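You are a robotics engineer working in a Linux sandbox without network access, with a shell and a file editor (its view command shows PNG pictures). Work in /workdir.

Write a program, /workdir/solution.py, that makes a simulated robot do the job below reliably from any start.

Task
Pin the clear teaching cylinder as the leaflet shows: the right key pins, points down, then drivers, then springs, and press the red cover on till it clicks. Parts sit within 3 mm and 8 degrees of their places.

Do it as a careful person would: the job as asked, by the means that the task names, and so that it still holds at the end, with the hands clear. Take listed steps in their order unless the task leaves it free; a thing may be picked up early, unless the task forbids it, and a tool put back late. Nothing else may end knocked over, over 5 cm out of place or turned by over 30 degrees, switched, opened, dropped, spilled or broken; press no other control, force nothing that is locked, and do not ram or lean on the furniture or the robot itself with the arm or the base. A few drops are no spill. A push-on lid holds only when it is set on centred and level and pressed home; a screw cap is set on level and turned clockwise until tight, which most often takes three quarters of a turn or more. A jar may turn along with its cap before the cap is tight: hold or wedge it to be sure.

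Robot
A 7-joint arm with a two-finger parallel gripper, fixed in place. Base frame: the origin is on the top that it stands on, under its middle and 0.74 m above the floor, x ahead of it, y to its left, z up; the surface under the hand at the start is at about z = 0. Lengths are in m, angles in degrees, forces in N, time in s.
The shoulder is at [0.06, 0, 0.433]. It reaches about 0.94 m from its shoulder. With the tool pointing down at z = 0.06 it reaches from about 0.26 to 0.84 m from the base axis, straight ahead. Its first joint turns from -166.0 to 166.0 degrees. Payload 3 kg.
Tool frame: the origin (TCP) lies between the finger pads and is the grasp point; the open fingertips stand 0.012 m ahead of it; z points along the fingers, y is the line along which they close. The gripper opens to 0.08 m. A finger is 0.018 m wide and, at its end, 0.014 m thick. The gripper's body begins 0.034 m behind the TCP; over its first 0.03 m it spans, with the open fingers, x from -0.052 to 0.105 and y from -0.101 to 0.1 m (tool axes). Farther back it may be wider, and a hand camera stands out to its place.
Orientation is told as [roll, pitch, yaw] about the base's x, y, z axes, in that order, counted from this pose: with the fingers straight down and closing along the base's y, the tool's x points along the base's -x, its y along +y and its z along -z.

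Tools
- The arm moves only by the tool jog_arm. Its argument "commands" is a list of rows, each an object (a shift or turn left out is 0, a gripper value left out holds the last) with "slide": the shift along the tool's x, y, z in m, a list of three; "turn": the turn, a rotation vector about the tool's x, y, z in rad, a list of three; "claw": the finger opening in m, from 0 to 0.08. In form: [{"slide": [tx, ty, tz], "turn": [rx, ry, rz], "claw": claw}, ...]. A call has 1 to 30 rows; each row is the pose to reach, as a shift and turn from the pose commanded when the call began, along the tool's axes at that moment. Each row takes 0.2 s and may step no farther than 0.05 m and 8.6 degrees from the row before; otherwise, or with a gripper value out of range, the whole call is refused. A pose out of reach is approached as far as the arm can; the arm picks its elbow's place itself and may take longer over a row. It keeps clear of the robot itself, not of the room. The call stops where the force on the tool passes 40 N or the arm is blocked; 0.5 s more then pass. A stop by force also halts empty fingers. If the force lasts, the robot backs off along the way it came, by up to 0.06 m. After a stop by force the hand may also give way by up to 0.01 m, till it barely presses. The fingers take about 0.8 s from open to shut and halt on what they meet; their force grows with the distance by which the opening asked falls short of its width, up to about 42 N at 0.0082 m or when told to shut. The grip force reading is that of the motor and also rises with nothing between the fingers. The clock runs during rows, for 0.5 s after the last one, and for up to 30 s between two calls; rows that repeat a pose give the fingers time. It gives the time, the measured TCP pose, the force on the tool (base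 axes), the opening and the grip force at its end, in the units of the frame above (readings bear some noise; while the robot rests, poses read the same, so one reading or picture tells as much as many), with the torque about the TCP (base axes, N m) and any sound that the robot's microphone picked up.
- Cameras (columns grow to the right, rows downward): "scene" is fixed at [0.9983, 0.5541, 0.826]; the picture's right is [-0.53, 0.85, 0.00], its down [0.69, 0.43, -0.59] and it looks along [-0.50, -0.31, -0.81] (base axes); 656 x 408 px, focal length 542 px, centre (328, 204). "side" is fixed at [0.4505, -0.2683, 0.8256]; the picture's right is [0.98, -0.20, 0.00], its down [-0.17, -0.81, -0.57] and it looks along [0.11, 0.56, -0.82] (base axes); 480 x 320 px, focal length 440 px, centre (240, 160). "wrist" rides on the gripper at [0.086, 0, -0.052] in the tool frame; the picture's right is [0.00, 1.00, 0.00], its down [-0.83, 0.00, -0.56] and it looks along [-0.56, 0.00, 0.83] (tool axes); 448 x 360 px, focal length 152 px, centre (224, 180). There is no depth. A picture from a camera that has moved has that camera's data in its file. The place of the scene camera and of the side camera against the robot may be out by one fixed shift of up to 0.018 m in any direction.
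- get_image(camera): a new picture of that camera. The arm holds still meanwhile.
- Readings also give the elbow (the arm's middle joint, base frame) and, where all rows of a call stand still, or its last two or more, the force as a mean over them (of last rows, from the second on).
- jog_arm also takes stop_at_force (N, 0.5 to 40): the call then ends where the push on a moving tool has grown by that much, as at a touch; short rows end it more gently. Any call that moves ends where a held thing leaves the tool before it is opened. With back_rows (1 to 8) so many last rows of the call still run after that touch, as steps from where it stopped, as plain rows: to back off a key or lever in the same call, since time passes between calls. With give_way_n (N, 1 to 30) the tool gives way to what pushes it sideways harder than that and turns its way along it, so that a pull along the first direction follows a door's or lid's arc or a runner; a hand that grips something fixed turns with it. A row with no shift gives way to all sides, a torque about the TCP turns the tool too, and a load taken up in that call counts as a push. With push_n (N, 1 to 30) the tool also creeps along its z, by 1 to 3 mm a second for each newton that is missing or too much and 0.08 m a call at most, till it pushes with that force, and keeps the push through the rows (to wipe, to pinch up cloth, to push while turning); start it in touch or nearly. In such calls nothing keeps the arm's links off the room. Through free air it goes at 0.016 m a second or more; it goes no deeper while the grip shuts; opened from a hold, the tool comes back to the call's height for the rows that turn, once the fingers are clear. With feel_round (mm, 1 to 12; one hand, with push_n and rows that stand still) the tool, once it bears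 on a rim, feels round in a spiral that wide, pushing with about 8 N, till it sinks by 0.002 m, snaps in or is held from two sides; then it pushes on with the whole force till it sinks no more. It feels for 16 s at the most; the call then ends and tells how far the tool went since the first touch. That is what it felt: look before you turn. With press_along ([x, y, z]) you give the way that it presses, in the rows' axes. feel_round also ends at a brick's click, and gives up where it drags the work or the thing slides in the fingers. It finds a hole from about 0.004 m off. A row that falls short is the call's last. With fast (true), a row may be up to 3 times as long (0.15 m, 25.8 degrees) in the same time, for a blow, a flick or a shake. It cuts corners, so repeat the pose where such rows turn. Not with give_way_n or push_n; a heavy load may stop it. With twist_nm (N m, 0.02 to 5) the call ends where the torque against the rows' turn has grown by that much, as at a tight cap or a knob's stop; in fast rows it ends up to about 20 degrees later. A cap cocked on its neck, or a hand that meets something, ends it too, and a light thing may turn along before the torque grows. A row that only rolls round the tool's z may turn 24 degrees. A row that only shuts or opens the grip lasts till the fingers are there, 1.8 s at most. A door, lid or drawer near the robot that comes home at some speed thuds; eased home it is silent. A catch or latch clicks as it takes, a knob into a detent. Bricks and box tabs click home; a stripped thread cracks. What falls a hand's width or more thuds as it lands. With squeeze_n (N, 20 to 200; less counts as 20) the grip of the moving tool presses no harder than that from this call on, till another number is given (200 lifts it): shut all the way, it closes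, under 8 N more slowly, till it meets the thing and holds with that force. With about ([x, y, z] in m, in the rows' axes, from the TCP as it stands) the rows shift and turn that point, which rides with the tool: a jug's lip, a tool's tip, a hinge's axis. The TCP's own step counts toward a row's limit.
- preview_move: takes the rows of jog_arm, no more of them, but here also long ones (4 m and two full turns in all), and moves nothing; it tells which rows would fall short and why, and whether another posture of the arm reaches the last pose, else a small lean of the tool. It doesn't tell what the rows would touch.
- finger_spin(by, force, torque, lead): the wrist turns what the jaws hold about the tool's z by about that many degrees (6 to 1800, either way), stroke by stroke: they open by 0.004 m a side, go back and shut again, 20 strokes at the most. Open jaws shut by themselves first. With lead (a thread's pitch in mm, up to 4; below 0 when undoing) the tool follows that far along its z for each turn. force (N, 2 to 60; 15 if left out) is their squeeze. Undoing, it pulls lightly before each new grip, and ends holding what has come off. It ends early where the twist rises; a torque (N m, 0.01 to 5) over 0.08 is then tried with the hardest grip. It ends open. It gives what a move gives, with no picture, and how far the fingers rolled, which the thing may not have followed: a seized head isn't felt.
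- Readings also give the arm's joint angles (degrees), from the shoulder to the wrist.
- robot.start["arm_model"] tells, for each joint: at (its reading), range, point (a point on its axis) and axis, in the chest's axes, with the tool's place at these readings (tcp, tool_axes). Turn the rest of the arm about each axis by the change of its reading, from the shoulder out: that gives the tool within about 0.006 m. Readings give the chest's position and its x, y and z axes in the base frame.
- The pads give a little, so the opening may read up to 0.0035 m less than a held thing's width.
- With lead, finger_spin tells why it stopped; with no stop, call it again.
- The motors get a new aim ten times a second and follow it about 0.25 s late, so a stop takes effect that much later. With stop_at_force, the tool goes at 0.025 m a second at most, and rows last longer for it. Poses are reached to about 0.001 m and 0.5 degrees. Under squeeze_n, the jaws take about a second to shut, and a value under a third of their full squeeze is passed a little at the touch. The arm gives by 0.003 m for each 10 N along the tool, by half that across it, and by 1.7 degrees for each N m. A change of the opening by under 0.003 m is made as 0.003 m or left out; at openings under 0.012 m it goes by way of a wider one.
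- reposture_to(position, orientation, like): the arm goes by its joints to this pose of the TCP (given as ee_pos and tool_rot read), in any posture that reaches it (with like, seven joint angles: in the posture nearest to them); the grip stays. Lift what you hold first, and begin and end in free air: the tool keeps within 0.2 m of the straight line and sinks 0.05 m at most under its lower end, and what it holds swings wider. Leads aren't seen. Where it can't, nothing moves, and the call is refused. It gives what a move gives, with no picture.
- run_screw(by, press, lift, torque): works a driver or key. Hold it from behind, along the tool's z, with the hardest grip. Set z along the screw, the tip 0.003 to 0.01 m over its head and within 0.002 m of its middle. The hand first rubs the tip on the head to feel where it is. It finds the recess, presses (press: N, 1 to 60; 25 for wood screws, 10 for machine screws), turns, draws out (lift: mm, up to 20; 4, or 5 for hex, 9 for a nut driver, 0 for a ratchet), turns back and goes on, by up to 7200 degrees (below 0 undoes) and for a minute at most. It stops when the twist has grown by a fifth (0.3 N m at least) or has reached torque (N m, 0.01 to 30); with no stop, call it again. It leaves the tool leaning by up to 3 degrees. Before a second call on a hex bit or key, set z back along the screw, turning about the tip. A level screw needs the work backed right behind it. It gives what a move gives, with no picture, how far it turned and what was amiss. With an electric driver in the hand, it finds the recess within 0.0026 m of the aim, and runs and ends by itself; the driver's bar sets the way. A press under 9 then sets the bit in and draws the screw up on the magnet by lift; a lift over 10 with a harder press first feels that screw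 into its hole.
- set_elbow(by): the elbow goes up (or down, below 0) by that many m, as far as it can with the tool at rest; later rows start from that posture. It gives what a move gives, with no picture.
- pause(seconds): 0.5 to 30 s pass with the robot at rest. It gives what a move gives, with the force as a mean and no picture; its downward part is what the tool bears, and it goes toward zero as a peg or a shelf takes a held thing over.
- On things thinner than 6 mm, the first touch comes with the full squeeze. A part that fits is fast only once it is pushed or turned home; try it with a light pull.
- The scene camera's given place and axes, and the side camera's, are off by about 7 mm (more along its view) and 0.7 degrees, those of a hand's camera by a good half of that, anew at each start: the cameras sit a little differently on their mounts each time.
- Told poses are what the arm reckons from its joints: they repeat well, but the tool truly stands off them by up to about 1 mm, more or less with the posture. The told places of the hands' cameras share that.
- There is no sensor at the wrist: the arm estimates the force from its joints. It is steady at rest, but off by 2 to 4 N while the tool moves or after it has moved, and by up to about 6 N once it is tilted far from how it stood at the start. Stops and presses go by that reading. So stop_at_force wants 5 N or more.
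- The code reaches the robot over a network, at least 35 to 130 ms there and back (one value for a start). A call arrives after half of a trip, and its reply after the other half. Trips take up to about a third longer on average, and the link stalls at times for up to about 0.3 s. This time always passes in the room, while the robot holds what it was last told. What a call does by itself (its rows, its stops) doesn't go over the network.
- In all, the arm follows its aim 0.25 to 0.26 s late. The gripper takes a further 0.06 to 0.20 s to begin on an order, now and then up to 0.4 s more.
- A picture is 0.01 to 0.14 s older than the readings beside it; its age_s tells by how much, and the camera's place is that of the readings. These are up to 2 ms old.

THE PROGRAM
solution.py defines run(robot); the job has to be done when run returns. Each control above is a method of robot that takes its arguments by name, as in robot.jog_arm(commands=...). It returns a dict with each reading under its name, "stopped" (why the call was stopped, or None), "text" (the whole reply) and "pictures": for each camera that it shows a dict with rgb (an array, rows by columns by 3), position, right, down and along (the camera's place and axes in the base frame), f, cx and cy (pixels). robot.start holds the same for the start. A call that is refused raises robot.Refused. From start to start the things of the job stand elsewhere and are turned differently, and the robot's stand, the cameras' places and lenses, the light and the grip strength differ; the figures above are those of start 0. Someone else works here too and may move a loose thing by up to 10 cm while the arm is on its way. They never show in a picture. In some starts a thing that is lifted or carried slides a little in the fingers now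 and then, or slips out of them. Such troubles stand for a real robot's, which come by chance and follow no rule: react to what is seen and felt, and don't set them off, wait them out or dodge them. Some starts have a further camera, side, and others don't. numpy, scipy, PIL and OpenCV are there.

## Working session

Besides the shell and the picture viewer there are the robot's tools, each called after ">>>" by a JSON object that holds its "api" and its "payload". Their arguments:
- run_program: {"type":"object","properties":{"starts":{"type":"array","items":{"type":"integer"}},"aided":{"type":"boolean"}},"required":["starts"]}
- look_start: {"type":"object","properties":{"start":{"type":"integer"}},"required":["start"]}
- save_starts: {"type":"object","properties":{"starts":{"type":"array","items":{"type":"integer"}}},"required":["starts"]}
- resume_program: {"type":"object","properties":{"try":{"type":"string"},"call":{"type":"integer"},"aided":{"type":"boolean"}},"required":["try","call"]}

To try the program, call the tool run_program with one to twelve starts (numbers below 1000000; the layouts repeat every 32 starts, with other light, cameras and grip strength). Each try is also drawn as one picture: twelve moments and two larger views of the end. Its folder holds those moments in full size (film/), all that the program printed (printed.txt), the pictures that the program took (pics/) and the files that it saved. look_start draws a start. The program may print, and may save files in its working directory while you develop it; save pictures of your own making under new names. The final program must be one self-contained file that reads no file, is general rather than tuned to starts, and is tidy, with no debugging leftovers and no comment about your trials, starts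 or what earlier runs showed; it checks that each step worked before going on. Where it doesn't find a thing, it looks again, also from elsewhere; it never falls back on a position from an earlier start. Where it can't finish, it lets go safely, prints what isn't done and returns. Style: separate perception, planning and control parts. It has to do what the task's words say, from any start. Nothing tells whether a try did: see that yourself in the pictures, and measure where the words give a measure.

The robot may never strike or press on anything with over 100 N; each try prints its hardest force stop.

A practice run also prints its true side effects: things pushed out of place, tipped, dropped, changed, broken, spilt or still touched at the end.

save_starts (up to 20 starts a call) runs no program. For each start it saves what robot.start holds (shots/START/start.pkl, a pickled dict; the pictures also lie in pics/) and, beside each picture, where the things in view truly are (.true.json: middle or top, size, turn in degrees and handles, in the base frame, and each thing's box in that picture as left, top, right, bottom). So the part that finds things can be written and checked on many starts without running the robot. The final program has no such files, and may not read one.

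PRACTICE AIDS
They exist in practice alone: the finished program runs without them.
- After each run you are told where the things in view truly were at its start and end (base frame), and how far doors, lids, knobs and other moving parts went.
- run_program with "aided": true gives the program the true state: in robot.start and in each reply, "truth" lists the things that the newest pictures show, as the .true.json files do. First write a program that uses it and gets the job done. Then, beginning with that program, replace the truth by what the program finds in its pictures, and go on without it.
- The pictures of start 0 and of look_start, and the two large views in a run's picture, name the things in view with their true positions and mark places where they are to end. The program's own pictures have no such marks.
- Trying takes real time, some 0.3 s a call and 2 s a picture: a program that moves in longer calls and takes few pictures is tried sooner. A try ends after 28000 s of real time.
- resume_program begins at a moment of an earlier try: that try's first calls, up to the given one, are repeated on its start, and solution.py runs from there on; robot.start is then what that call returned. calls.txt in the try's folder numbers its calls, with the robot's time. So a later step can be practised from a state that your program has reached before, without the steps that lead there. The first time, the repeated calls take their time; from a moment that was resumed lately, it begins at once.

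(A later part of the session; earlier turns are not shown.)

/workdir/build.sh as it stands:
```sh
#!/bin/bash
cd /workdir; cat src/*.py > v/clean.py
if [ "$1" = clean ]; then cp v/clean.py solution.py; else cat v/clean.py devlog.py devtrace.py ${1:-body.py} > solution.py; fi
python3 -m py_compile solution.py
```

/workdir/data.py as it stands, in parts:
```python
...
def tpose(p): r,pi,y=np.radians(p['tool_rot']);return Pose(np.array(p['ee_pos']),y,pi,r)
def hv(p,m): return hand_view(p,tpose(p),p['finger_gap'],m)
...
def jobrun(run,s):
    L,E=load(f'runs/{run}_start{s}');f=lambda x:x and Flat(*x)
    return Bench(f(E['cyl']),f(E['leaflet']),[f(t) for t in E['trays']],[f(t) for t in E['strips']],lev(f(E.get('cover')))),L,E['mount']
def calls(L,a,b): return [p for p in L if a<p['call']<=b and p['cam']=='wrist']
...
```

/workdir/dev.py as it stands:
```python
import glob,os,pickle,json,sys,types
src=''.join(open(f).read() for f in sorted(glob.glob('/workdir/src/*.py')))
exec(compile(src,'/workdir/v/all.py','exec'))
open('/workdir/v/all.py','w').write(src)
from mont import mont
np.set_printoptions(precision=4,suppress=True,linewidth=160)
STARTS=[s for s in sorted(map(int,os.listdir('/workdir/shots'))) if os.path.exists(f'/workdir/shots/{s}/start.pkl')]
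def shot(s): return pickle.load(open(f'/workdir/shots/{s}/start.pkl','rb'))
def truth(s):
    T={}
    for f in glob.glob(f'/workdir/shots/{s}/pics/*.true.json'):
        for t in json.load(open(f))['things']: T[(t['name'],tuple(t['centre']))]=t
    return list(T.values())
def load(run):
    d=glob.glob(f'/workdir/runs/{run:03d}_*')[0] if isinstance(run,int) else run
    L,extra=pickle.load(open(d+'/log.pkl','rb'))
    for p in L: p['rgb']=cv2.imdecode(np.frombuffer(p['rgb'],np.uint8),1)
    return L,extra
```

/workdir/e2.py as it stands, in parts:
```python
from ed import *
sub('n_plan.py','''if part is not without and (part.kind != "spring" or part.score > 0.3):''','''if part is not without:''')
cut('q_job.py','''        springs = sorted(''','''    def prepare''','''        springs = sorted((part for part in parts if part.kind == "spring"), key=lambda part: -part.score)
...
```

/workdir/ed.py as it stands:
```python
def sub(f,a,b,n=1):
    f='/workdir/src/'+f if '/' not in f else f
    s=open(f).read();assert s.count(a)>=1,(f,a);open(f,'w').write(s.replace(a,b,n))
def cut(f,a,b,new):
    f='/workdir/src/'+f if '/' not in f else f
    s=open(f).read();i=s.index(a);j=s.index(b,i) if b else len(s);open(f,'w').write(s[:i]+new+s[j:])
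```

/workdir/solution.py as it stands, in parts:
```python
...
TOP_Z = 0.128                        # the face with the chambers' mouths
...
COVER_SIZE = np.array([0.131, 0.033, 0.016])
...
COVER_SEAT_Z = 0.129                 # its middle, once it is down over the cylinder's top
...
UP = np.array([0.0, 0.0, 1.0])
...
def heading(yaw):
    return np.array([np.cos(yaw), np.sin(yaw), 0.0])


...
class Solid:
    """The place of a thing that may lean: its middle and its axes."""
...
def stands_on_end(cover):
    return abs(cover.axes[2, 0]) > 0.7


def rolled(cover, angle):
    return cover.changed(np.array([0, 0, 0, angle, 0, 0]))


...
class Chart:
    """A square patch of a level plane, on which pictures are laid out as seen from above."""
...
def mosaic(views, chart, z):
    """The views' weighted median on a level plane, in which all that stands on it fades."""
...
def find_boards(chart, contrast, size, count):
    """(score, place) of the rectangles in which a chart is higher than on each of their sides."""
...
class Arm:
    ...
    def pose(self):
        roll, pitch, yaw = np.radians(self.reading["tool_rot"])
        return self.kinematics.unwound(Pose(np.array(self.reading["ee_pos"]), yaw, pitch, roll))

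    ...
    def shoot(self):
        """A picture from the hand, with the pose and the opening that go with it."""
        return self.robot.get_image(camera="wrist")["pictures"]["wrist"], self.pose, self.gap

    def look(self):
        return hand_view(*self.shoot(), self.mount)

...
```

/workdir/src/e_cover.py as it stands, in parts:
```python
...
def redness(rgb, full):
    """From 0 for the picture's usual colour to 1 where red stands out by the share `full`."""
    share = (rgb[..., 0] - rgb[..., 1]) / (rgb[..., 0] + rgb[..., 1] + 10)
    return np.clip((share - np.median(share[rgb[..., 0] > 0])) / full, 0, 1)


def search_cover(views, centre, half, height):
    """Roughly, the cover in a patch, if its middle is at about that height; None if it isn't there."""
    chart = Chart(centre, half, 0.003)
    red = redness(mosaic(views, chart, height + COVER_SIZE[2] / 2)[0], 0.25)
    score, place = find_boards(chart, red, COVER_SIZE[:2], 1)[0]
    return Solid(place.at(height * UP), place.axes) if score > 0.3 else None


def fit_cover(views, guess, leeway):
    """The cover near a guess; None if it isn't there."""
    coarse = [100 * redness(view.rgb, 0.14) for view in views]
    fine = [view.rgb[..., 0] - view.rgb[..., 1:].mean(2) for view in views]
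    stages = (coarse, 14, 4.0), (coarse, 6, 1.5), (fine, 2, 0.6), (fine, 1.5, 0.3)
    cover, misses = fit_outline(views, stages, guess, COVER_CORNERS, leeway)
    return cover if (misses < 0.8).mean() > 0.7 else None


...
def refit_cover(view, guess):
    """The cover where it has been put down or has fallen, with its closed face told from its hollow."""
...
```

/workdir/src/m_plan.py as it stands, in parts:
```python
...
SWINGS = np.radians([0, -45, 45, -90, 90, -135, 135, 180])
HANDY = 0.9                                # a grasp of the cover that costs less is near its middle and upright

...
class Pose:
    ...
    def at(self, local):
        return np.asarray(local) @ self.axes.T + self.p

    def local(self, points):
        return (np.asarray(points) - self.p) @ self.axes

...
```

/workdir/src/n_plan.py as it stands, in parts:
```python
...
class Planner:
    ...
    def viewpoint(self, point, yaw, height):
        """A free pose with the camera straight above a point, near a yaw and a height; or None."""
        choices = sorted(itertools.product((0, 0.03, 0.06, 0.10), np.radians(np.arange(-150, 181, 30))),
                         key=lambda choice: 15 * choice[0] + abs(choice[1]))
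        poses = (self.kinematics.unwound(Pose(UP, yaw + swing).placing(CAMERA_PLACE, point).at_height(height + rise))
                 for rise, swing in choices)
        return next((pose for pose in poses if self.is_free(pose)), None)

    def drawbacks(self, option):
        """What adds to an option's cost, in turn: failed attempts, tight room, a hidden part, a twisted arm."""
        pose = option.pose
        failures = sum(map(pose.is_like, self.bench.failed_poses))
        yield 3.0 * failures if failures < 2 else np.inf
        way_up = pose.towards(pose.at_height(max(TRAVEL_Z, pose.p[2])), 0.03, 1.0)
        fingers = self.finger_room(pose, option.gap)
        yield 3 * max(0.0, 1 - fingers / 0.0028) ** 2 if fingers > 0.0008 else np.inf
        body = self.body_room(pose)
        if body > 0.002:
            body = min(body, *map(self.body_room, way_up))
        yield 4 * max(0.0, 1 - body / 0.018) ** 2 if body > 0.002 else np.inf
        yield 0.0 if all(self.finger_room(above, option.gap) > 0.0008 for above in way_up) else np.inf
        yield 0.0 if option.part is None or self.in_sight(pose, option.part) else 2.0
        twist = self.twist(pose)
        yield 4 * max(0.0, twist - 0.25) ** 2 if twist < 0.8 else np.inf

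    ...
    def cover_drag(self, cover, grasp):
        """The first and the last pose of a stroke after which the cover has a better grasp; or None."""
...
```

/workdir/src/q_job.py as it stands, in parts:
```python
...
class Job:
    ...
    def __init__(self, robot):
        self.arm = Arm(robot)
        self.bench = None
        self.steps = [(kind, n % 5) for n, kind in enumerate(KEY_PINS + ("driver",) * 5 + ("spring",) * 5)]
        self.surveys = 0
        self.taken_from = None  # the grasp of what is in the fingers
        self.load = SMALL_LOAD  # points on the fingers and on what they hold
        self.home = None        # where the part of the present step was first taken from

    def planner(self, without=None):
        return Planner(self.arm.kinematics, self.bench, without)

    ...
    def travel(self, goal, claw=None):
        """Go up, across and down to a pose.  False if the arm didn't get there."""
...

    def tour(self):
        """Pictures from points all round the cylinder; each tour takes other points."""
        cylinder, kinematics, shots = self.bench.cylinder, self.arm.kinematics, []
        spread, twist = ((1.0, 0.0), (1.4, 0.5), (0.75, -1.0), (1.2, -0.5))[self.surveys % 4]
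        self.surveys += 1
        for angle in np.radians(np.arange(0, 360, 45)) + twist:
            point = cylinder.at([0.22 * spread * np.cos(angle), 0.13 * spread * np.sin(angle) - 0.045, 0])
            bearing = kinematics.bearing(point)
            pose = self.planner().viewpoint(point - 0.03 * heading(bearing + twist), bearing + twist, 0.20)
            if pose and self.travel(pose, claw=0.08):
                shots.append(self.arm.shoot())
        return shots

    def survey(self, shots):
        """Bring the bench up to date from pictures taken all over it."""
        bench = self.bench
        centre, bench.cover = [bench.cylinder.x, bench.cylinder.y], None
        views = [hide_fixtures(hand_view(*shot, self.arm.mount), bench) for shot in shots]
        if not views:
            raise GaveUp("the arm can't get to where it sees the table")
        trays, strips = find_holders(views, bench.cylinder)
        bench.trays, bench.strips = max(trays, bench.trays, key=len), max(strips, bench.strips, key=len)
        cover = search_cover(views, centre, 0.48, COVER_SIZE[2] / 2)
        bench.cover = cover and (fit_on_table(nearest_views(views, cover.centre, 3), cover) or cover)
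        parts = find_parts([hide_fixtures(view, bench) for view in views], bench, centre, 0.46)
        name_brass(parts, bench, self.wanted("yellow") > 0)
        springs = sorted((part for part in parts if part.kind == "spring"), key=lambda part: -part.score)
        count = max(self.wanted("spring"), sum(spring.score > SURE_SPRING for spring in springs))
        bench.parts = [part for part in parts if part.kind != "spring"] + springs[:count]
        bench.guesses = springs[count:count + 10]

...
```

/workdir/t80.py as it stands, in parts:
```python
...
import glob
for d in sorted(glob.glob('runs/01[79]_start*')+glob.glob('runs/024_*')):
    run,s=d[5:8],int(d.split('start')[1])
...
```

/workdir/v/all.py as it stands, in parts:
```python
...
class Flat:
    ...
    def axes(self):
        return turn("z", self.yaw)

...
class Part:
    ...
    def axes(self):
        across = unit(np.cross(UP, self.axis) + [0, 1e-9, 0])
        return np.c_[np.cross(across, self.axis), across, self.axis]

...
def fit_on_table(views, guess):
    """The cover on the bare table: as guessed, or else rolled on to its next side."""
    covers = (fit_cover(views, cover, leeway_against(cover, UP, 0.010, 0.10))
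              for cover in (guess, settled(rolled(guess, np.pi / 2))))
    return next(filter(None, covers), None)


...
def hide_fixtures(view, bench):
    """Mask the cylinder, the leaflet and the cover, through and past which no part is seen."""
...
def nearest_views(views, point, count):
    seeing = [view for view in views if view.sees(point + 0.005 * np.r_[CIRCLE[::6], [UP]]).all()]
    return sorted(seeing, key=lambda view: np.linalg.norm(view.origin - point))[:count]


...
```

```bash
cd /workdir; sed -n 231,500p src/q_job.py; cat t90.py; cat body.py body_t.py
```

```text
                return held
            elif not self.lay_down(held):
                return None
        return None

    def insert(self, held, index):
        """Carry a held part to a chamber and let it in.  False if it didn't get there."""
        arm = self.arm
        mouth = self.planner().over_chamber(index, held, arm.pose)
        if mouth is None or not self.travel(mouth.at_height(TRAVEL_Z)):
            return False
        for attempt in range(4):
            self.check_cylinder(arm.look())
            if not self.holds(2 * RADIUS):
                return False
            mouth = mouth.placing(held.foot, self.bench.cylinder.at(chamber(index)))
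            inside = mouth.at_height(TOP_Z + tips_below(mouth.pitch) + 0.0015)
            arm.lower(mouth.moved(0.003 * UP), force=7, step=0.004)
            if not arm.lower(inside) and self.holds(2 * RADIUS):
                arm.feel_round(4 + attempt, 6)
            miss = arm.pose.p - inside.p
            if miss[2] < 0.002 and np.hypot(*miss[:2]) < 0.006 and self.holds(2 * RADIUS):
                self.release(0.021)
                return True
            self.rise()
        return False

    def is_in(self, kind, index):
        """Whether a part is seen in its chamber, from where the hand is or else from the front."""
        for attempt in range(2):
            front = attempt and self.planner().over_chamber(index, Part(kind, 0.01 * UP, -UP), self.arm.pose)
            if not attempt or (front and self.travel(front.at_height(TRAVEL_Z - 0.02), claw=0.03)):
                view = self.arm.look()
                self.check_cylinder(view)
                if shows_in_chamber(view, kind, index, self.bench.cylinder):
                    return True
        return False

    def let_go(self):
        """Put what is in the fingers back where it came from, and lift the hand."""
        arm, option = self.arm, self.taken_from
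        if option is None:
            self.rise()
            return
        arm.follow([arm.pose])  # fingers that have just lost their hold are still shutting
        if arm.gap > 0.008 and arm.pose.p[2] > option.pose.p[2] + 0.003:
            if self.travel(option.pose.moved(APPROACH * UP)):
                arm.lower(option.pose, step=0.003)
        self.release(max(option.gap, arm.gap + 0.006))

    def clear_top(self, kind):
        """Feel along the cylinder's top for a part that came to rest there.  True if there was one."""
        arm, cylinder = self.arm, self.bench.cylinder
        for index in range(5):
            pose = self.planner().fingertips_at(cylinder.at(chamber(index, TOP_Z + 0.002)))
            if not (arm.move(pose, claw=0.07, stop_at_force=10) if index else self.travel(pose, claw=0.07)):
                break
            arm.grip(0.0, squeeze_n=25)
            if arm.gap > RADIUS:
                part = Part(kind, cylinder.at(chamber(index, TOP_Z + RADIUS)), cylinder.axes[:, 0], score=1.0)
                held = arm.pose.gripping(part, arm.gap)
                if self.lift():
                    self.lay_down(held)
                return True
            arm.grip(0.07)
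        return False

    def all_on_table(self, kind):
        """Whether as many parts of a kind are in sight as are still to go in."""
        sure = [part for part in self.candidates(kind) if kind != "spring" or part.score > SURE_SPRING]
        return len(sure) == self.wanted(kind)

    def fill(self, kind, index):
        """Get one part into a chamber."""
        self.home = None
        for _ in range(10):
            held = self.fetch(kind, index)
            let_in = held and self.insert(held, index)
            if let_in and self.is_in(kind, index):
                return
            self.let_go()
            self.survey(self.tour())
            if self.home is not None and not self.all_on_table(kind):
                if self.is_in(kind, index) or (not self.clear_top(kind) and let_in):
                    return
        raise GaveUp(f"no {kind} could be put into chamber {index + 1}")

    # ---- The cover ----

    def find_cover(self):
        """Look for the cover on the cylinder, else all over the table."""
        cylinder = self.bench.cylinder
        seat = Solid(cylinder.at([0, 0, COVER_SEAT_Z]), cylinder.axes)
        if self.travel(self.planner().fingertips_at(seat.centre).at_height(0.20), claw=0.08):
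            view = self.arm.look()
            guess = refit_cover(view, seat) or search_cover([view], seat.centre, 0.16, COVER_SEAT_Z + 0.004)
            self.bench.cover = guess and refit_cover(view, guess)
        if self.bench.cover is None:
            self.survey(self.tour())

    def approach_cover(self, pose, gap):
        """Look at the cover from above a pose that was planned for it.  The pose made exact, or None."""
        planned = self.bench.cover
        if not self.hover(pose, gap):
            return None
        seen = self.bench.cover = refit_cover(self.arm.look(), planned)
        if seen is None or np.abs(seen.at(COVER_CORNERS) - planned.at(COVER_CORNERS)).max() > 0.006:
            return None
        swing = Rotation.from_matrix(seen.axes @ planned.axes.T).as_rotvec()[2]
        return replace(pose, p=seen.centre + turn("z", swing) @ (pose.p - planned.centre), yaw=pose.yaw + swing)

    def drag_cover(self, start, end):
        """Draw the cover over the table with the fingertips, to where it can be taken."""
        arm, touch = self.arm, self.approach_cover(start, 0.0)
        if touch:
            arm.lower(touch.moved(0.002 * UP), force=8, step=0.004)
            arm.bear_down([arm.pose] * 8, 8)
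            arm.bear_down(arm.pose.towards(end.moved(arm.pose.p - start.p), 0.004, np.radians(2)), 8)
            arm.move(arm.pose.moved(APPROACH * UP))
            self.bench.cover = search_cover([arm.look()], arm.pose.p, 0.12, COVER_SIZE[2] / 2)

    def take_cover(self, option):
        """Pick the cover up.  Its place in the tool's frame, or None."""
        arm, pose = self.arm, self.approach_cover(option.pose, option.gap)
        if pose is None:
            return None
        cover, self.bench.cover = self.bench.cover, None
        arm.lower(pose, force=8, step=0.004)
        arm.grip(0.0, squeeze_n=200)
        held = arm.pose.relative(cover)
        self.taken_from, self.load = replace(option, pose=pose), cover_load(held)
        return held if self.holds(extent(cover, pose.axes[:, 1])) and self.lift() else None

    def see_held_cover(self, held, view):
        """The cover in the tool's frame, as a view shows it."""
        seen = fit_in_hand(view, self.arm.pose.carrying(held), self.arm.pose)
        return self.arm.pose.relative(seen) if seen else held

    def set_cover_down(self, held, place):
        """Carry the held cover to a place on the table and let go of it there."""
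        arm, planner, width = self.arm, self.planner(), self.arm.gap
        if self.travel(planner.bringing(held, place).moved(APPROACH * UP)) and self.holds(width):
            pose = planner.bringing(self.see_held_cover(held, arm.look()), place)
            arm.lower(pose.moved(0.006 * UP), force=8, step=0.004)
            arm.lower(pose.moved(-0.001 * UP), force=6, step=0.001)
            self.release(width + 0.015)
            self.bench.cover = place

    def seat_cover(self, held):
        """Carry the held cover to the cylinder, slip it over the top and let go of it there."""
        arm = self.arm
        for attempt in range(6):
            seat, aside = self.planner().over_top(held, arm.pose), -0.055 * self.bench.cylinder.axes[:, 1]
            if seat is None or not self.travel(seat.moved(aside).at_height(TRAVEL_Z)):
                return
            view = arm.look()
            held = self.see_held_cover(held, view)
            view.hide(arm.pose.carrying(held).at(COVER_CORNERS * [1.02, 1.1, 1.2]))
            self.check_cylinder(view)
            seat = self.planner().over_top(held, arm.pose)
            if seat is None or not self.holds(COVER_SIZE[1]) or not arm.move(seat.at_height(TRAVEL_Z)):
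                return
            arm.lower(seat.moved(0.011 * UP), force=8, step=0.004)
            arm.lower(seat, force=6, step=0.001)
            for feel in (False, True):
                if feel:
                    arm.feel_round(3 + attempt, 8)
                if not self.holds(COVER_SIZE[1]):
                    return
                held = self.see_held_cover(held, arm.look())
                if arm.has_clicked or is_down(arm.pose.carrying(held), self.bench.cylinder):
                    self.release(0.046)
                    return

    def press_cover(self):
        """Press on the seated cover, harder each time, till it clicks."""
        arm = self.arm
        for along, forces in ((0.0, (15, 25, 33, 40)), (-0.035, (25, 35)), (0.035, (25, 35))):
            rest = self.planner().fingertips_at(self.bench.cover.at([along, 0, COVER_SIZE[2] / 2]))
            if arm.has_clicked or not self.travel(rest.moved(0.008 * UP), claw=0.0):
                break
            for force in forces:
                arm.lower(rest.moved(-0.016 * UP), force=force, step=0.001)
                arm.move(rest.moved(0.004 * UP))
                if arm.has_clicked:
                    break
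        self.bench.cover = None

    def move_cover(self, may_drag):
        """Take the cover to the cylinder; or turn it if it isn't face up; or draw it nearer if it is hard to take."""
        cover = self.bench.cover
        planner = self.planner(cover)
        if is_face_up(cover):
            grasp, place = planner.cover_grasp(cover), None
        else:
            grasp, place = planner.cover_turn(cover) or planner.cover_shift(cover) or (None, None)
        stroke = planner.cover_drag(cover, grasp) if not grasp or (may_drag and not place) else None
        if stroke:
            self.drag_cover(*stroke)
        elif grasp:
            held = self.take_cover(grasp)
            if held and place:
                self.set_cover_down(held, place)
            elif held:
                self.seat_cover(held)
        else:
            self.bench.cover = None
        self.let_go()

    def put_cover_on(self):
        """Do what the cover's place calls for, till it has clicked and is seen to be on."""
        self.arm.has_clicked, presses = False, 0
        for attempt in range(30):
            cover, cylinder = self.bench.cover, self.bench.cylinder
            if cover is None:
                self.find_cover()
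            elif self.arm.has_clicked and cover.centre[2] > TOP_Z - 0.01:
                return
            elif not is_down(cover, cylinder):
                self.arm.has_clicked = False
                self.move_cover(may_drag=attempt < 5 and cover.centre[2] < BOARD_Z)
            elif presses < 2:
                presses += 1
                self.press_cover()
            else:
                raise GaveUp("the cover is on but did not click")
        raise GaveUp("the cover could not be put on")

    def work(self):
        self.prepare()
        while self.steps:
            self.fill(*self.steps[0])
            del self.steps[0]
        self.put_cover_on()

    def stand_clear(self):
        self.let_go()
        self.arm.move(self.arm.pose.at_height(max(0.25, self.arm.pose.p[2])))


def run(robot):
    job = Job(robot)
    try:
        job.work()
        print("Done: the key pins, drivers and springs are in, and the cover has clicked.")
    except (GaveUp, robot.Refused) as reason:
        left = [f"{kind} in chamber {index + 1}" for kind, index in job.steps] + ["the cover"]
        print(f"Stopped: {reason}. Not done: {', '.join(left)}.")
    finally:
        job.stand_clear()
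from data import *
pic=dict(shot(0)['pictures']['wrist']);m=np.full(6,1e-9)
def old(B,K,n):
    spread,twist=((1.0, 0.0), (1.4, 0.5), (0.75, -1.0), (1.2, -0.5))[n];P=Planner(K,B)
    for angle in np.radians(np.arange(0, 360, 45)) + twist:
        point = B.cylinder.at([0.22 * spread * np.cos(angle), 0.13 * spread * np.sin(angle) - 0.045, 0])
        bearing = K.bearing(point)
        yield P.viewpoint(point - 0.03 * heading(bearing + twist), bearing + twist, 0.20)
def new(B,K,n):
    spread,twist=((1.0, 0.0), (1.4, 0.5), (0.75, -1.0), (1.2, -0.5))[n];P=Planner(K,B)
    yield from old(B,K,n)
    nearest=0.33*heading(K.bearing(B.cylinder.at([0,-.05,0])))+[.06,0,0]
    for side in(-.06,.06):
        point=B.cylinder.at([np.sign(B.cylinder.local(nearest)[0])*.2,-.05+side,0])
        yield P.viewpoint(point,K.bearing(point)+np.pi+side*5,.20)
ims=[]
xs,ys=np.meshgrid(np.arange(-.42,.42,.005),np.arange(.2,-.25,-.005))
for s in(1,17,20,8,14):
    B,_,_=survey(s);K=Kinematics(shot(s));pts=B.cylinder.at(np.stack([xs,ys,0*xs+.012],-1));row=[]
    for n in range(4):
        poses=[p for p in eval(sys.argv[1])(B,K,n) if p]
        B.cover=None;V=[hide_fixtures(hand_view(pic,p,.08,m),B) for p in poses]
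        cnt=sum((v.sees(pts)&(unit(v.origin-pts)[...,2]>.6))*1 for v in V)
        im=np.array([[255,0,0],[255,160,0],[200,200,0],[0,160,0]],np.uint8)[np.minimum(cnt,3)].copy()
        for p in B.parts: l=B.cylinder.local(p.centre);cv2.circle(im,(int((l[0]+.42)/.005),int((.2-l[1])/.005)),1,(0,0,0),-1)
        l=B.cylinder.local([.06,0,0]);cv2.circle(im,(int((l[0]+.42)/.005),int((.2-l[1])/.005)),30,(0,0,255),1)
        row.append(cv2.copyMakeBorder(im,2,2,2,2,0))
    ims.append(np.hstack(row))
cv2.imwrite('v/o.png',cv2.resize(np.vstack(ims),None,fx=1.5,fy=1.5,interpolation=0)[...,::-1])
main=run
def run(robot): dev_run(robot,main)
def main(robot):
    job=Job(robot);job.steps=[]
    job.prepare()
    side=int(abs(robot.start['ee_pos'][0])*1e4)%3
    say('WRONG STATE',['down','side','side2'][side])
    orig=Planner.turning_grasps
    def odd(self,cover):
        if not stands_on_end(cover): return orig(self,cover)
        top=[-cover.axes[:,2],cover.axes[:,1],-cover.axes[:,1]][side];o=[]
        for slant in np.radians([45,37,30,-22,-28]):
            point=cover.centre+(COVER_SIZE[0]/2-.016)*UP+(tips_below(slant)-.014+extent(cover,top)/2)*top
            pitch=quarter_turned(slant);pose=Pose(point,np.arctan2(top[1],top[0])+np.pi*(pitch<0),pitch)
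            o.append(self.option(pose,extent(cover,pose.axes[:,1])+.015,abs(slant-np.pi/4)/2))
        return o
    Planner.turning_grasps=odd
    for i in range(8):
        c=job.bench.cover
        if c is None: job.find_cover();continue
        if not is_face_up(c) and not stands_on_end(c): break
        r=job.planner(c).cover_turn(c) or job.planner(c).cover_shift(rolled(c,np.pi))
        if r and not stands_on_end(r[1]) and not stands_on_end(c): r=(r[0],rolled(r[1],np.pi))
        if r is None: job.drag_cover(*job.planner(c).cover_drag(c,None));continue
        h=job.take_cover(r[0])
        if h: job.set_cover_down(h,r[1])
        job.let_go()
    Planner.turning_grasps=orig
    say('NOW');job.bench.cover=None
    job.put_cover_on();job.stand_clear();print('done')
def run(robot): dev_run(robot,main)
```

```bash
cd /workdir; ./build.sh body.py; time python3 t90.py new
```

```text
real	0m4.050s
user	0m4.147s
sys	0m0.088s
```

View /workdir/v/o.png

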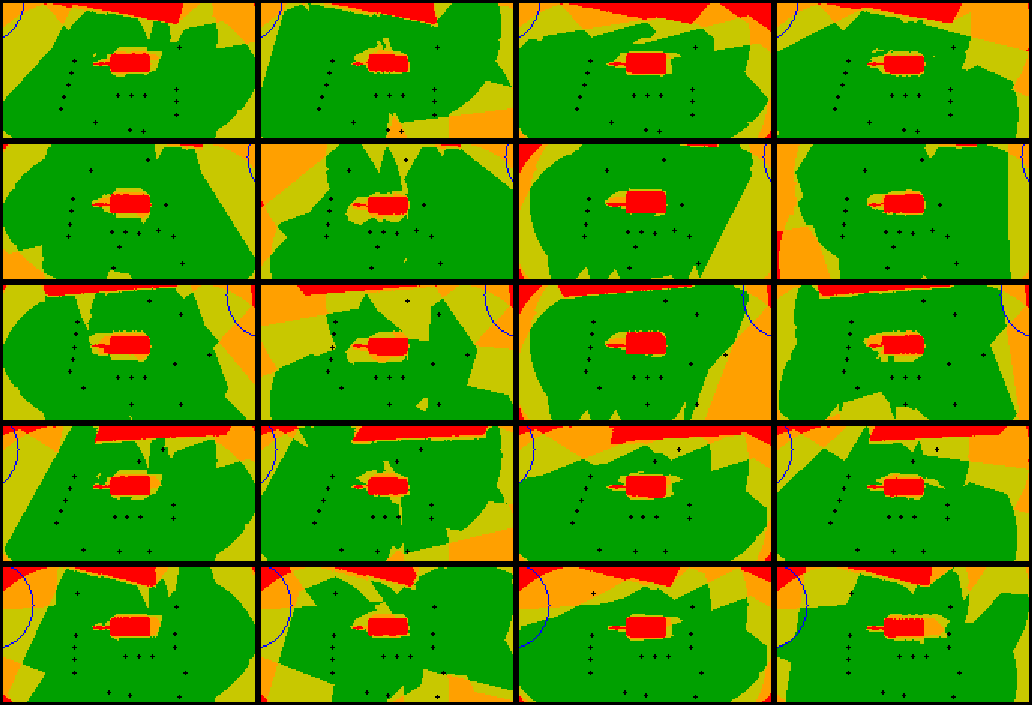

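```bash
cd /workdir; cat t88.py; cat ed.py; grep -n "search_cover" src/*.py devtrace.py devlog.py
```

```text
from data import *
for s,rs in((17,[(77,95),(106,124),(127,150),(161,180)]),(20,[(65,83),(85,102)])):
    B,L,m=jobrun('028',s);B.cover=None
    for a,b in rs:
        g=[p for p in calls(L,a,b) if 'tour' in p['tag']];V=[hide_fixtures(hv(p,m),B) for p in g]
        t=[t for p in g for t in p['truth'] if 'cover' in t['name']][-1]
        chart=Chart([B.cylinder.x,B.cylinder.y],.48,.003);o=[]
        for z in(.016,.033):
            red=redness(mosaic(V,chart,z)[0],.25)
            for size in(COVER_SIZE[:2],COVER_SIZE[::2]):
                o+=['%.2f(%.0f)'%(sc,1e3*np.hypot(p.x-t['centre'][0],p.y-t['centre'][1])) for sc,p in find_boards(chart,red,size,2)];o.append('|')
        print(s,a,len(V),t['centre'],t['tilt'],*o)
def sub(f,a,b,n=1):
    f='/workdir/src/'+f if '/' not in f else f
    s=open(f).read();assert s.count(a)>=1,(f,a);open(f,'w').write(s.replace(a,b,n))
def cut(f,a,b,new):
    f='/workdir/src/'+f if '/' not in f else f
    s=open(f).read();i=s.index(a);j=s.index(b,i) if b else len(s);open(f,'w').write(s[:i]+new+s[j:])
src/e_cover.py:19:def search_cover(views, centre, half, height):
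src/q_job.py:104:        cover = search_cover(views, centre, 0.48, COVER_SIZE[2] / 2)
src/q_job.py:326:            guess = refit_cover(view, seat) or search_cover([view], seat.centre, 0.16, COVER_SEAT_Z + 0.004)
src/q_job.py:350:            self.bench.cover = search_cover([arm.look()], arm.pose.p, 0.12, COVER_SIZE[2] / 2)
```

```bash
cd /workdir; cat > /tmp/e.py <<'EOF'
from ed import *
cut('e_cover.py','def search_cover','def fit_cover','''def search_cover(views, centre, half, floor=0.0):
    """Roughly, the cover in a patch, lying flat or on its side at about a height; None if it isn't there."""
    chart, found = Chart(centre, half, 0.003), []
    for roll, size in ((0.0, COVER_SIZE), (np.pi / 2, COVER_SIZE[[0, 2, 1]])):
        red = redness(mosaic(views, chart, floor + size[2])[0], 0.25)
        score, place = find_boards(chart, red, size[:2], 1)[0]
        found.append((score, rolled(Solid(place.at((floor + size[2] / 2) * UP), place.axes), roll)))
    score, cover = max(found, key=lambda pair: pair[0])
    return cover if score > 0.3 else None


''')
sub('q_job.py','search_cover(views, centre, 0.48, COVER_SIZE[2] / 2)','search_cover(views, centre, 0.48)')
sub('q_job.py','search_cover([view], seat.centre, 0.16, COVER_SEAT_Z + 0.004)','search_cover([view], seat.centre, 0.16, TOP_Z - 0.003)')
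sub('q_job.py','search_cover([arm.look()], arm.pose.p, 0.12, COVER_SIZE[2] / 2)','search_cover([arm.look()], arm.pose.p, 0.12)')
cut('q_job.py','    def tour(self):','    def survey','''    def tour(self):
        """Pictures from all over the table."""
        poses = self.planner().lookouts(*next(self.tours))
        return [self.arm.shoot() for pose in poses if self.travel(pose, claw=0.08)]

''')
sub('q_job.py','        self.surveys = 0\n','        self.tours = itertools.cycle(TOURS)\n')
sub('n_plan.py','    def drawbacks(self','''    def lookouts(self, spread, twist):
        """Poses for a tour round the cylinder; the last two look back toward the arm's stand."""
        cylinder, bearing, sights = self.bench.cylinder, self.kinematics.bearing, []
        for angle in np.radians(np.arange(0, 360, 45)) + twist:
            point = cylinder.at([0.22 * spread * np.cos(angle), 0.13 * spread * np.sin(angle) - 0.045, 0])
            sights.append((point - 0.03 * heading(bearing(point) + twist), bearing(point) + twist))
        for side in (-1, 1):
            point = cylinder.at([0.2 * np.sign(cylinder.local(np.zeros(3))[0]), 0.06 * side - 0.05, 0])
            sights.append((point, bearing(point) + np.pi + 0.3 * side))
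        return filter(None, (self.viewpoint(point, yaw, 0.20) for point, yaw in sights))

    def drawbacks(self''')
sub('m_plan.py','HANDY = 0.9 ','TOURS = ((1.0, 0.0), (1.4, 0.5), (0.75, -1.0), (1.2, -0.5))  # how wide each goes, and how the hand is turned\nHANDY = 0.9 ')
sub('q_job.py','stroke = planner.cover_drag(cover, grasp) if not grasp or (may_drag and not place) else None','''needs_drag = not grasp or (may_drag and not place)
        stroke = needs_drag and not stands_on_end(cover) and planner.cover_drag(cover, grasp)''')
EOF
python3 /tmp/e.py; grep -n "surveys" *.py src/*.py | grep -v solution.py; ./build.sh body.py; cat data.py; cat t39.py
```

```text
t65.py:3:def surveys(pats):
t65.py:23:    yield from surveys(['017*','016_start0','012*','015*'])
t67.py:11:    for x in surveys(['018_start0','017*','015_start17']): yield x
from dev import *
def tpose(p): r,pi,y=np.radians(p['tool_rot']);return Pose(np.array(p['ee_pos']),y,pi,r)
def hv(p,m): return hand_view(p,tpose(p),p['finger_gap'],m)
C=pickle.load(open('v/cals.pkl','rb'));F=pickle.load(open('v/fix.pkl','rb'))
C2=pickle.load(open('v/cals2.pkl','rb')) if os.path.exists('v/cals2.pkl') else {}
def tpart(t):
    k=t['name'].split()[0];k={'brass':'driver','pin':'spring'}.get(k,k)
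    p=Part(k,np.array(t['centre']),score=1.)
    if t['tilt']>20: p.axis=heading(np.radians(t["yaw"]+90))
    return p
def tparts(T): return [tpart(t) for t in T if 'cover' not in t['name']]
def lev(p): return p and Solid(p.at([0,0,.008]),p.axes)
def survey(s):
    d,m,c=C[s];f=F[s];L,_=load(d)
    B=Bench(Flat(*c),Flat(*f['leaflet']),[Flat(*t) for t in f['trays']],[Flat(*t) for t in f['strips']],lev(Flat(*f['cover'])),tparts(truth(s)))
    W=[p for p in L if p['cam']=='wrist']
    V=[hv(p,m) for p in W]
    return B,V,W
def decoys(B):
    t=B.trays[0]
    if t.local([B.cylinder.x,B.cylinder.y,0])[1]<0: t=t.reversed()
    return [Part('orange',t.at([-.066,.027,.004+.0095])),Part('pink',t.at([.044,-.022,.004+.0185]))]
def full(s,run='011'):
    L,E=load(f'runs/{run}_start{s}')
    B=Bench(Flat(*E['cyl']),Flat(*E['leaflet']),[Flat(*t) for t in E['trays']],[Flat(*t) for t in E['strips']],None,tparts(truth(s)))
    m,c=C2[s,run];B.cylinder=Flat(*c)
    return B,[p for p in L if p['cam']=='wrist'],m
def jobrun(run,s):
    L,E=load(f'runs/{run}_start{s}');f=lambda x:x and Flat(*x)
    return Bench(f(E['cyl']),f(E['leaflet']),[f(t) for t in E['trays']],[f(t) for t in E['strips']],lev(f(E.get('cover')))),L,E['mount']
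def calls(L,a,b): return [p for p in L if a<p['call']<=b and p['cam']=='wrist']
def draw(v,parts,half=45,at=None):
    im=np.clip(v.rgb,0,255).astype(np.uint8);k=4;im=cv2.resize(im,None,fx=k,fy=k,interpolation=cv2.INTER_CUBIC)
    for p,c in zip(parts,((255,0,255),(0,255,0),(0,255,255))):
        pts=p.solid.at(p.corners()) if isinstance(p,Part) else p.at(COVER_CORNERS)
        cv2.polylines(im,[cv2.convexHull(((v.project(pts)+.5)*k).round().astype(np.int32))],True,c)
    x,y=(v.project(parts[0].centre if at is None else at)*k).astype(int);h=half*k
    im=cv2.copyMakeBorder(im,h,h,h,h,cv2.BORDER_CONSTANT);return im[max(y,0):y+2*h,max(x,0):x+2*h]
from data import *
import time
for s in C:
    B,V,W=survey(s);K=Kinematics(shot(s));B.parts=decoys(B);P=Planner(K,B,B.cover);t0=time.time();g=P.cover_grasp(B.cover);d=P.cover_drag(B.cover,g)
    print(s,'%.1f'%(time.time()-t0),g and (np.degrees(g.pose.pitch).round(),(B.cover.flat.local(g.pose.p)[0]*1e3).round(),round(g.cost,1)),d and (np.degrees([d[0].pitch,d[1].pitch,d[0].yaw-K.bearing(d[0].p)]).round(),B.cover.flat.local(d[0].at(lowest_corner(d[0]))).round(3),(d[1].p-d[0].p).round(3)))
```

```bash
cd /workdir; cat > t91.py <<'EOF'
from data import *
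import time
def rep(c,t): return c and ('%.0f mm z%.3f up%.2f'%(1e3*np.hypot(*(c.centre-t)[:2]),c.centre[2],c.axes[2,2]))
for s,rs in((17,[(77,95),(106,124),(127,150),(161,180)]),(20,[(65,83),(85,102)])):
    B,L,m=jobrun('028',s);B.cover=None
    for a,b in rs:
        g=[p for p in calls(L,a,b) if 'tour' in p['tag']];V=[hide_fixtures(hv(p,m),B) for p in g]
        t=[t for p in g for t in p['truth'] if 'cover' in t['name']][-1]
        c=search_cover(V,[B.cylinder.x,B.cylinder.y],.48);f=c and fit_on_table(nearest_views(V,c.centre,3),c)
        print(s,a,t['tilt'],rep(c,t['centre']),'|',rep(f,t['centre']))
import glob
for d in sorted(glob.glob('runs/025_*'))+sorted(glob.glob('runs/024_*')):
    r,s=d[5:].split('_start')
    try: B,L,m=jobrun(r,s)
    except Exception as e: continue
    B.cover=None
    g=[p for p in L if p['cam']=='wrist'][:13];V=[hide_fixtures(hv(p,m),B) for p in g]
    t=[t for p in g for t in p['truth'] if 'cover' in t['name']][-1];t0=time.time()
    c=search_cover(V,[B.cylinder.x,B.cylinder.y],.48);f=c and fit_on_table(nearest_views(V,c.centre,3),c)
    print(d,t['tilt'],rep(c,t['centre']),'|',rep(f,t['centre']),'%.1fs'%(time.time()-t0))
    # single views after a drag / on the cylinder
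    for p in L:
        if p['cam']=='wrist' and ('drag_cover' in p['tag'] and 'approach' not in p['tag'] or 'find_cover' in p['tag'] and 'tour' not in p['tag']):
            tt=[t for t in p['truth'] if 'cover' in t['name']]
            v=hv(p,m);on='find_cover' in p['tag']
            c=search_cover([v],B.cylinder.at([0,0,0]) if on else tpose(p).p,.16 if on else .12,TOP_Z-.003 if on else 0)
            print('   ',p['tag'][-30:],tt and tt[0]['centre'],tt and rep(c,tt[0]['centre']))
EOF
python3 t91.py
```

```text
17 77 90 1 mm z0.017 up0.00 | 0 mm z0.016 up0.00
17 106 90 None | None
17 127 90 1 mm z0.017 up0.00 | 1 mm z0.017 up0.00
17 161 180 1 mm z0.008 up1.00 | 0 mm z0.007 up1.00
20 65 90 None | None
20 85 90 None | None
runs/025_start32 0 6 mm z0.008 up1.00 | 1 mm z0.007 up1.00 5.9s
    put_cover_on/find_cover [0.445, 0.351, 0.129] 3 mm z0.133 up1.00
    put_cover_on/find_cover [0.444, 0.351, 0.128] 5 mm z0.133 up1.00
runs/025_start48 0 0 mm z0.008 up1.00 | 1 mm z0.007 up1.00 5.9s
    cover_on/move_cover/drag_cover [0.676, 0.431, 0.008] 0 mm z0.008 up1.00
    put_cover_on/find_cover [0.517, 0.283, 0.129] 4 mm z0.133 up1.00
    put_cover_on/find_cover [0.516, 0.283, 0.128] 4 mm z0.133 up1.00
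runs/025_start50 0 1 mm z0.008 up1.00 | 0 mm z0.008 up1.00 6.0s
    put_cover_on/find_cover [0.481, 0.247, 0.129] 4 mm z0.133 up1.00
    put_cover_on/find_cover [0.481, 0.247, 0.129] 4 mm z0.133 up1.00
runs/025_start51 0 2 mm z0.008 up1.00 | 1 mm z0.008 up1.00 5.9s
    put_cover_on/find_cover [0.656, 0.504, 0.008] 338 mm z0.142 up0.00
    put_cover_on/find_cover [0.653, 0.484, 0.008] 324 mm z0.142 up0.00
    put_cover_on/find_cover [] []
    put_cover_on/find_cover [0.653, 0.485, 0.008] 325 mm z0.142 up0.00
    put_cover_on/find_cover [0.652, 0.485, 0.008] 327 mm z0.142 up0.00
    put_cover_on/find_cover [0.652, 0.486, 0.008] 325 mm z0.142 up0.00
    put_cover_on/find_cover [0.653, 0.486, 0.008] 328 mm z0.142 up0.00
    put_cover_on/find_cover [0.654, 0.488, 0.008] 328 mm z0.142 up0.00
    put_cover_on/find_cover [] []
    put_cover_on/find_cover [0.653, 0.489, 0.008] 328 mm z0.142 up0.00
runs/025_start52 0 5 mm z0.008 up1.00 | 2 mm z0.007 up1.00 6.0s
    put_cover_on/find_cover [0.535, 0.165, 0.129] 4 mm z0.133 up1.00
    put_cover_on/find_cover [0.535, 0.165, 0.129] 3 mm z0.133 up1.00
runs/025_start53 0 1 mm z0.008 up1.00 | 1 mm z0.008 up1.00 6.0s
    cover_on/move_cover/drag_cover [0.586, 0.593, 0.008] 7 mm z0.008 up1.00
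    cover_on/move_cover/drag_cover [0.594, 0.57, 0.008] 5 mm z0.008 up1.00
    cover_on/move_cover/drag_cover [0.576, 0.587, 0.008] 4 mm z0.008 up1.00
    put_cover_on/find_cover [0.479, 0.388, 0.129] 4 mm z0.133 up1.00
    put_cover_on/find_cover [0.479, 0.389, 0.129] 4 mm z0.133 up1.00
runs/025_start70 0 5 mm z0.008 up1.00 | 2 mm z0.007 up1.00 5.9s
    put_cover_on/find_cover [0.511, -0.115, 0.129] 5 mm z0.133 up1.00
    put_cover_on/find_cover [0.512, -0.115, 0.129] 5 mm z0.133 up1.00
runs/024_start1 0 0 mm z0.008 up1.00 | 1 mm z0.008 up1.00 6.5s
    cover_on/move_cover/drag_cover [0.818, -0.237, 0.008] None
    put_cover_on/find_cover [0.56, -0.214, 0.129] 4 mm z0.133 up1.00
    put_cover_on/find_cover [0.56, -0.214, 0.128] 4 mm z0.133 up1.00
runs/024_start11 0 23 mm z0.017 up0.00 | 1 mm z0.008 up-1.00 6.4s
    cover_on/move_cover/drag_cover [0.17, 0.731, 0.008] 4 mm z0.008 up1.00
    put_cover_on/find_cover [0.165, 0.465, 0.129] 3 mm z0.133 up1.00
    put_cover_on/find_cover [0.165, 0.465, 0.129] 3 mm z0.133 up1.00
runs/024_start12 0 2 mm z0.008 up1.00 | 2 mm z0.008 up1.00 6.6s
    put_cover_on/find_cover [0.406, 0.315, 0.129] 3 mm z0.133 up1.00
    put_cover_on/find_cover [0.406, 0.316, 0.129] 3 mm z0.133 up1.00
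runs/024_start4 0 6 mm z0.008 up1.00 | 1 mm z0.007 up1.00 6.5s
    cover_on/move_cover/drag_cover [0.692, 0.474, 0.008] 3 mm z0.008 up1.00
    put_cover_on/find_cover [0.692, 0.473, 0.008] 303 mm z0.133 up1.00
    put_cover_on/find_cover [0.514, 0.28, 0.129] 3 mm z0.133 up1.00
    put_cover_on/find_cover [0.514, 0.28, 0.128] 4 mm z0.133 up1.00
```

```bash
cd /workdir; python3 - <<'EOF'
from ed import *
sub('e_cover.py','(np.pi / 2, COVER_SIZE[[0, 2, 1]])','(-np.pi / 2, COVER_SIZE[[0, 2, 1]])')
sub('/workdir/t91.py',"tt and rep(c,tt[0]['centre']))","tt and rep(c,tt[0]['centre']),'|',tt and c and rep(refit_cover(v,c),tt[0]['centre']))")
sub('/workdir/t91.py',"sorted(glob.glob('runs/025_*'))+sorted(glob.glob('runs/024_*'))","['runs/025_start51','runs/024_start11','runs/024_start4','runs/024_start1']")
EOF
./build.sh body.py; python3 t91.py | tail -26
```

```text
20 65 90 None | None
20 85 90 None | None
runs/025_start51 0 2 mm z0.008 up1.00 | 1 mm z0.008 up1.00 6.2s
    put_cover_on/find_cover [0.656, 0.504, 0.008] 338 mm z0.142 up0.00 | None
    put_cover_on/find_cover [0.653, 0.484, 0.008] 324 mm z0.142 up0.00 | None
    put_cover_on/find_cover [] [] | []
    put_cover_on/find_cover [0.653, 0.485, 0.008] 325 mm z0.142 up0.00 | None
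    put_cover_on/find_cover [0.652, 0.485, 0.008] 327 mm z0.142 up0.00 | None
    put_cover_on/find_cover [0.652, 0.486, 0.008] 325 mm z0.142 up0.00 | None
    put_cover_on/find_cover [0.653, 0.486, 0.008] 328 mm z0.142 up0.00 | None
    put_cover_on/find_cover [0.654, 0.488, 0.008] 328 mm z0.142 up0.00 | None
    put_cover_on/find_cover [] [] | []
    put_cover_on/find_cover [0.653, 0.489, 0.008] 328 mm z0.142 up0.00 | None
runs/024_start11 0 23 mm z0.017 up0.00 | 1 mm z0.008 up1.00 6.2s
    cover_on/move_cover/drag_cover [0.17, 0.731, 0.008] 4 mm z0.008 up1.00 | 2 mm z0.008 up1.00
    put_cover_on/find_cover [0.165, 0.465, 0.129] 3 mm z0.133 up1.00 | 0 mm z0.130 up1.00
    put_cover_on/find_cover [0.165, 0.465, 0.129] 3 mm z0.133 up1.00 | 1 mm z0.130 up1.00
runs/024_start4 0 6 mm z0.008 up1.00 | 1 mm z0.007 up1.00 5.9s
    cover_on/move_cover/drag_cover [0.692, 0.474, 0.008] 3 mm z0.008 up1.00 | 1 mm z0.008 up1.00
    put_cover_on/find_cover [0.692, 0.473, 0.008] 303 mm z0.133 up1.00 | None
    put_cover_on/find_cover [0.514, 0.28, 0.129] 3 mm z0.133 up1.00 | 0 mm z0.130 up1.00
    put_cover_on/find_cover [0.514, 0.28, 0.128] 4 mm z0.133 up1.00 | 0 mm z0.129 up1.00
runs/024_start1 0 0 mm z0.008 up1.00 | 1 mm z0.008 up1.00 5.9s
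    cover_on/move_cover/drag_cover [0.818, -0.237, 0.008] None | None
    put_cover_on/find_cover [0.56, -0.214, 0.129] 4 mm z0.133 up1.00 | 0 mm z0.130 up1.00
    put_cover_on/find_cover [0.56, -0.214, 0.128] 4 mm z0.133 up1.00 | 0 mm z0.129 up1.00
```

```bash
cd /workdir; ./build.sh body_t.py
```

```text
(no output)
```

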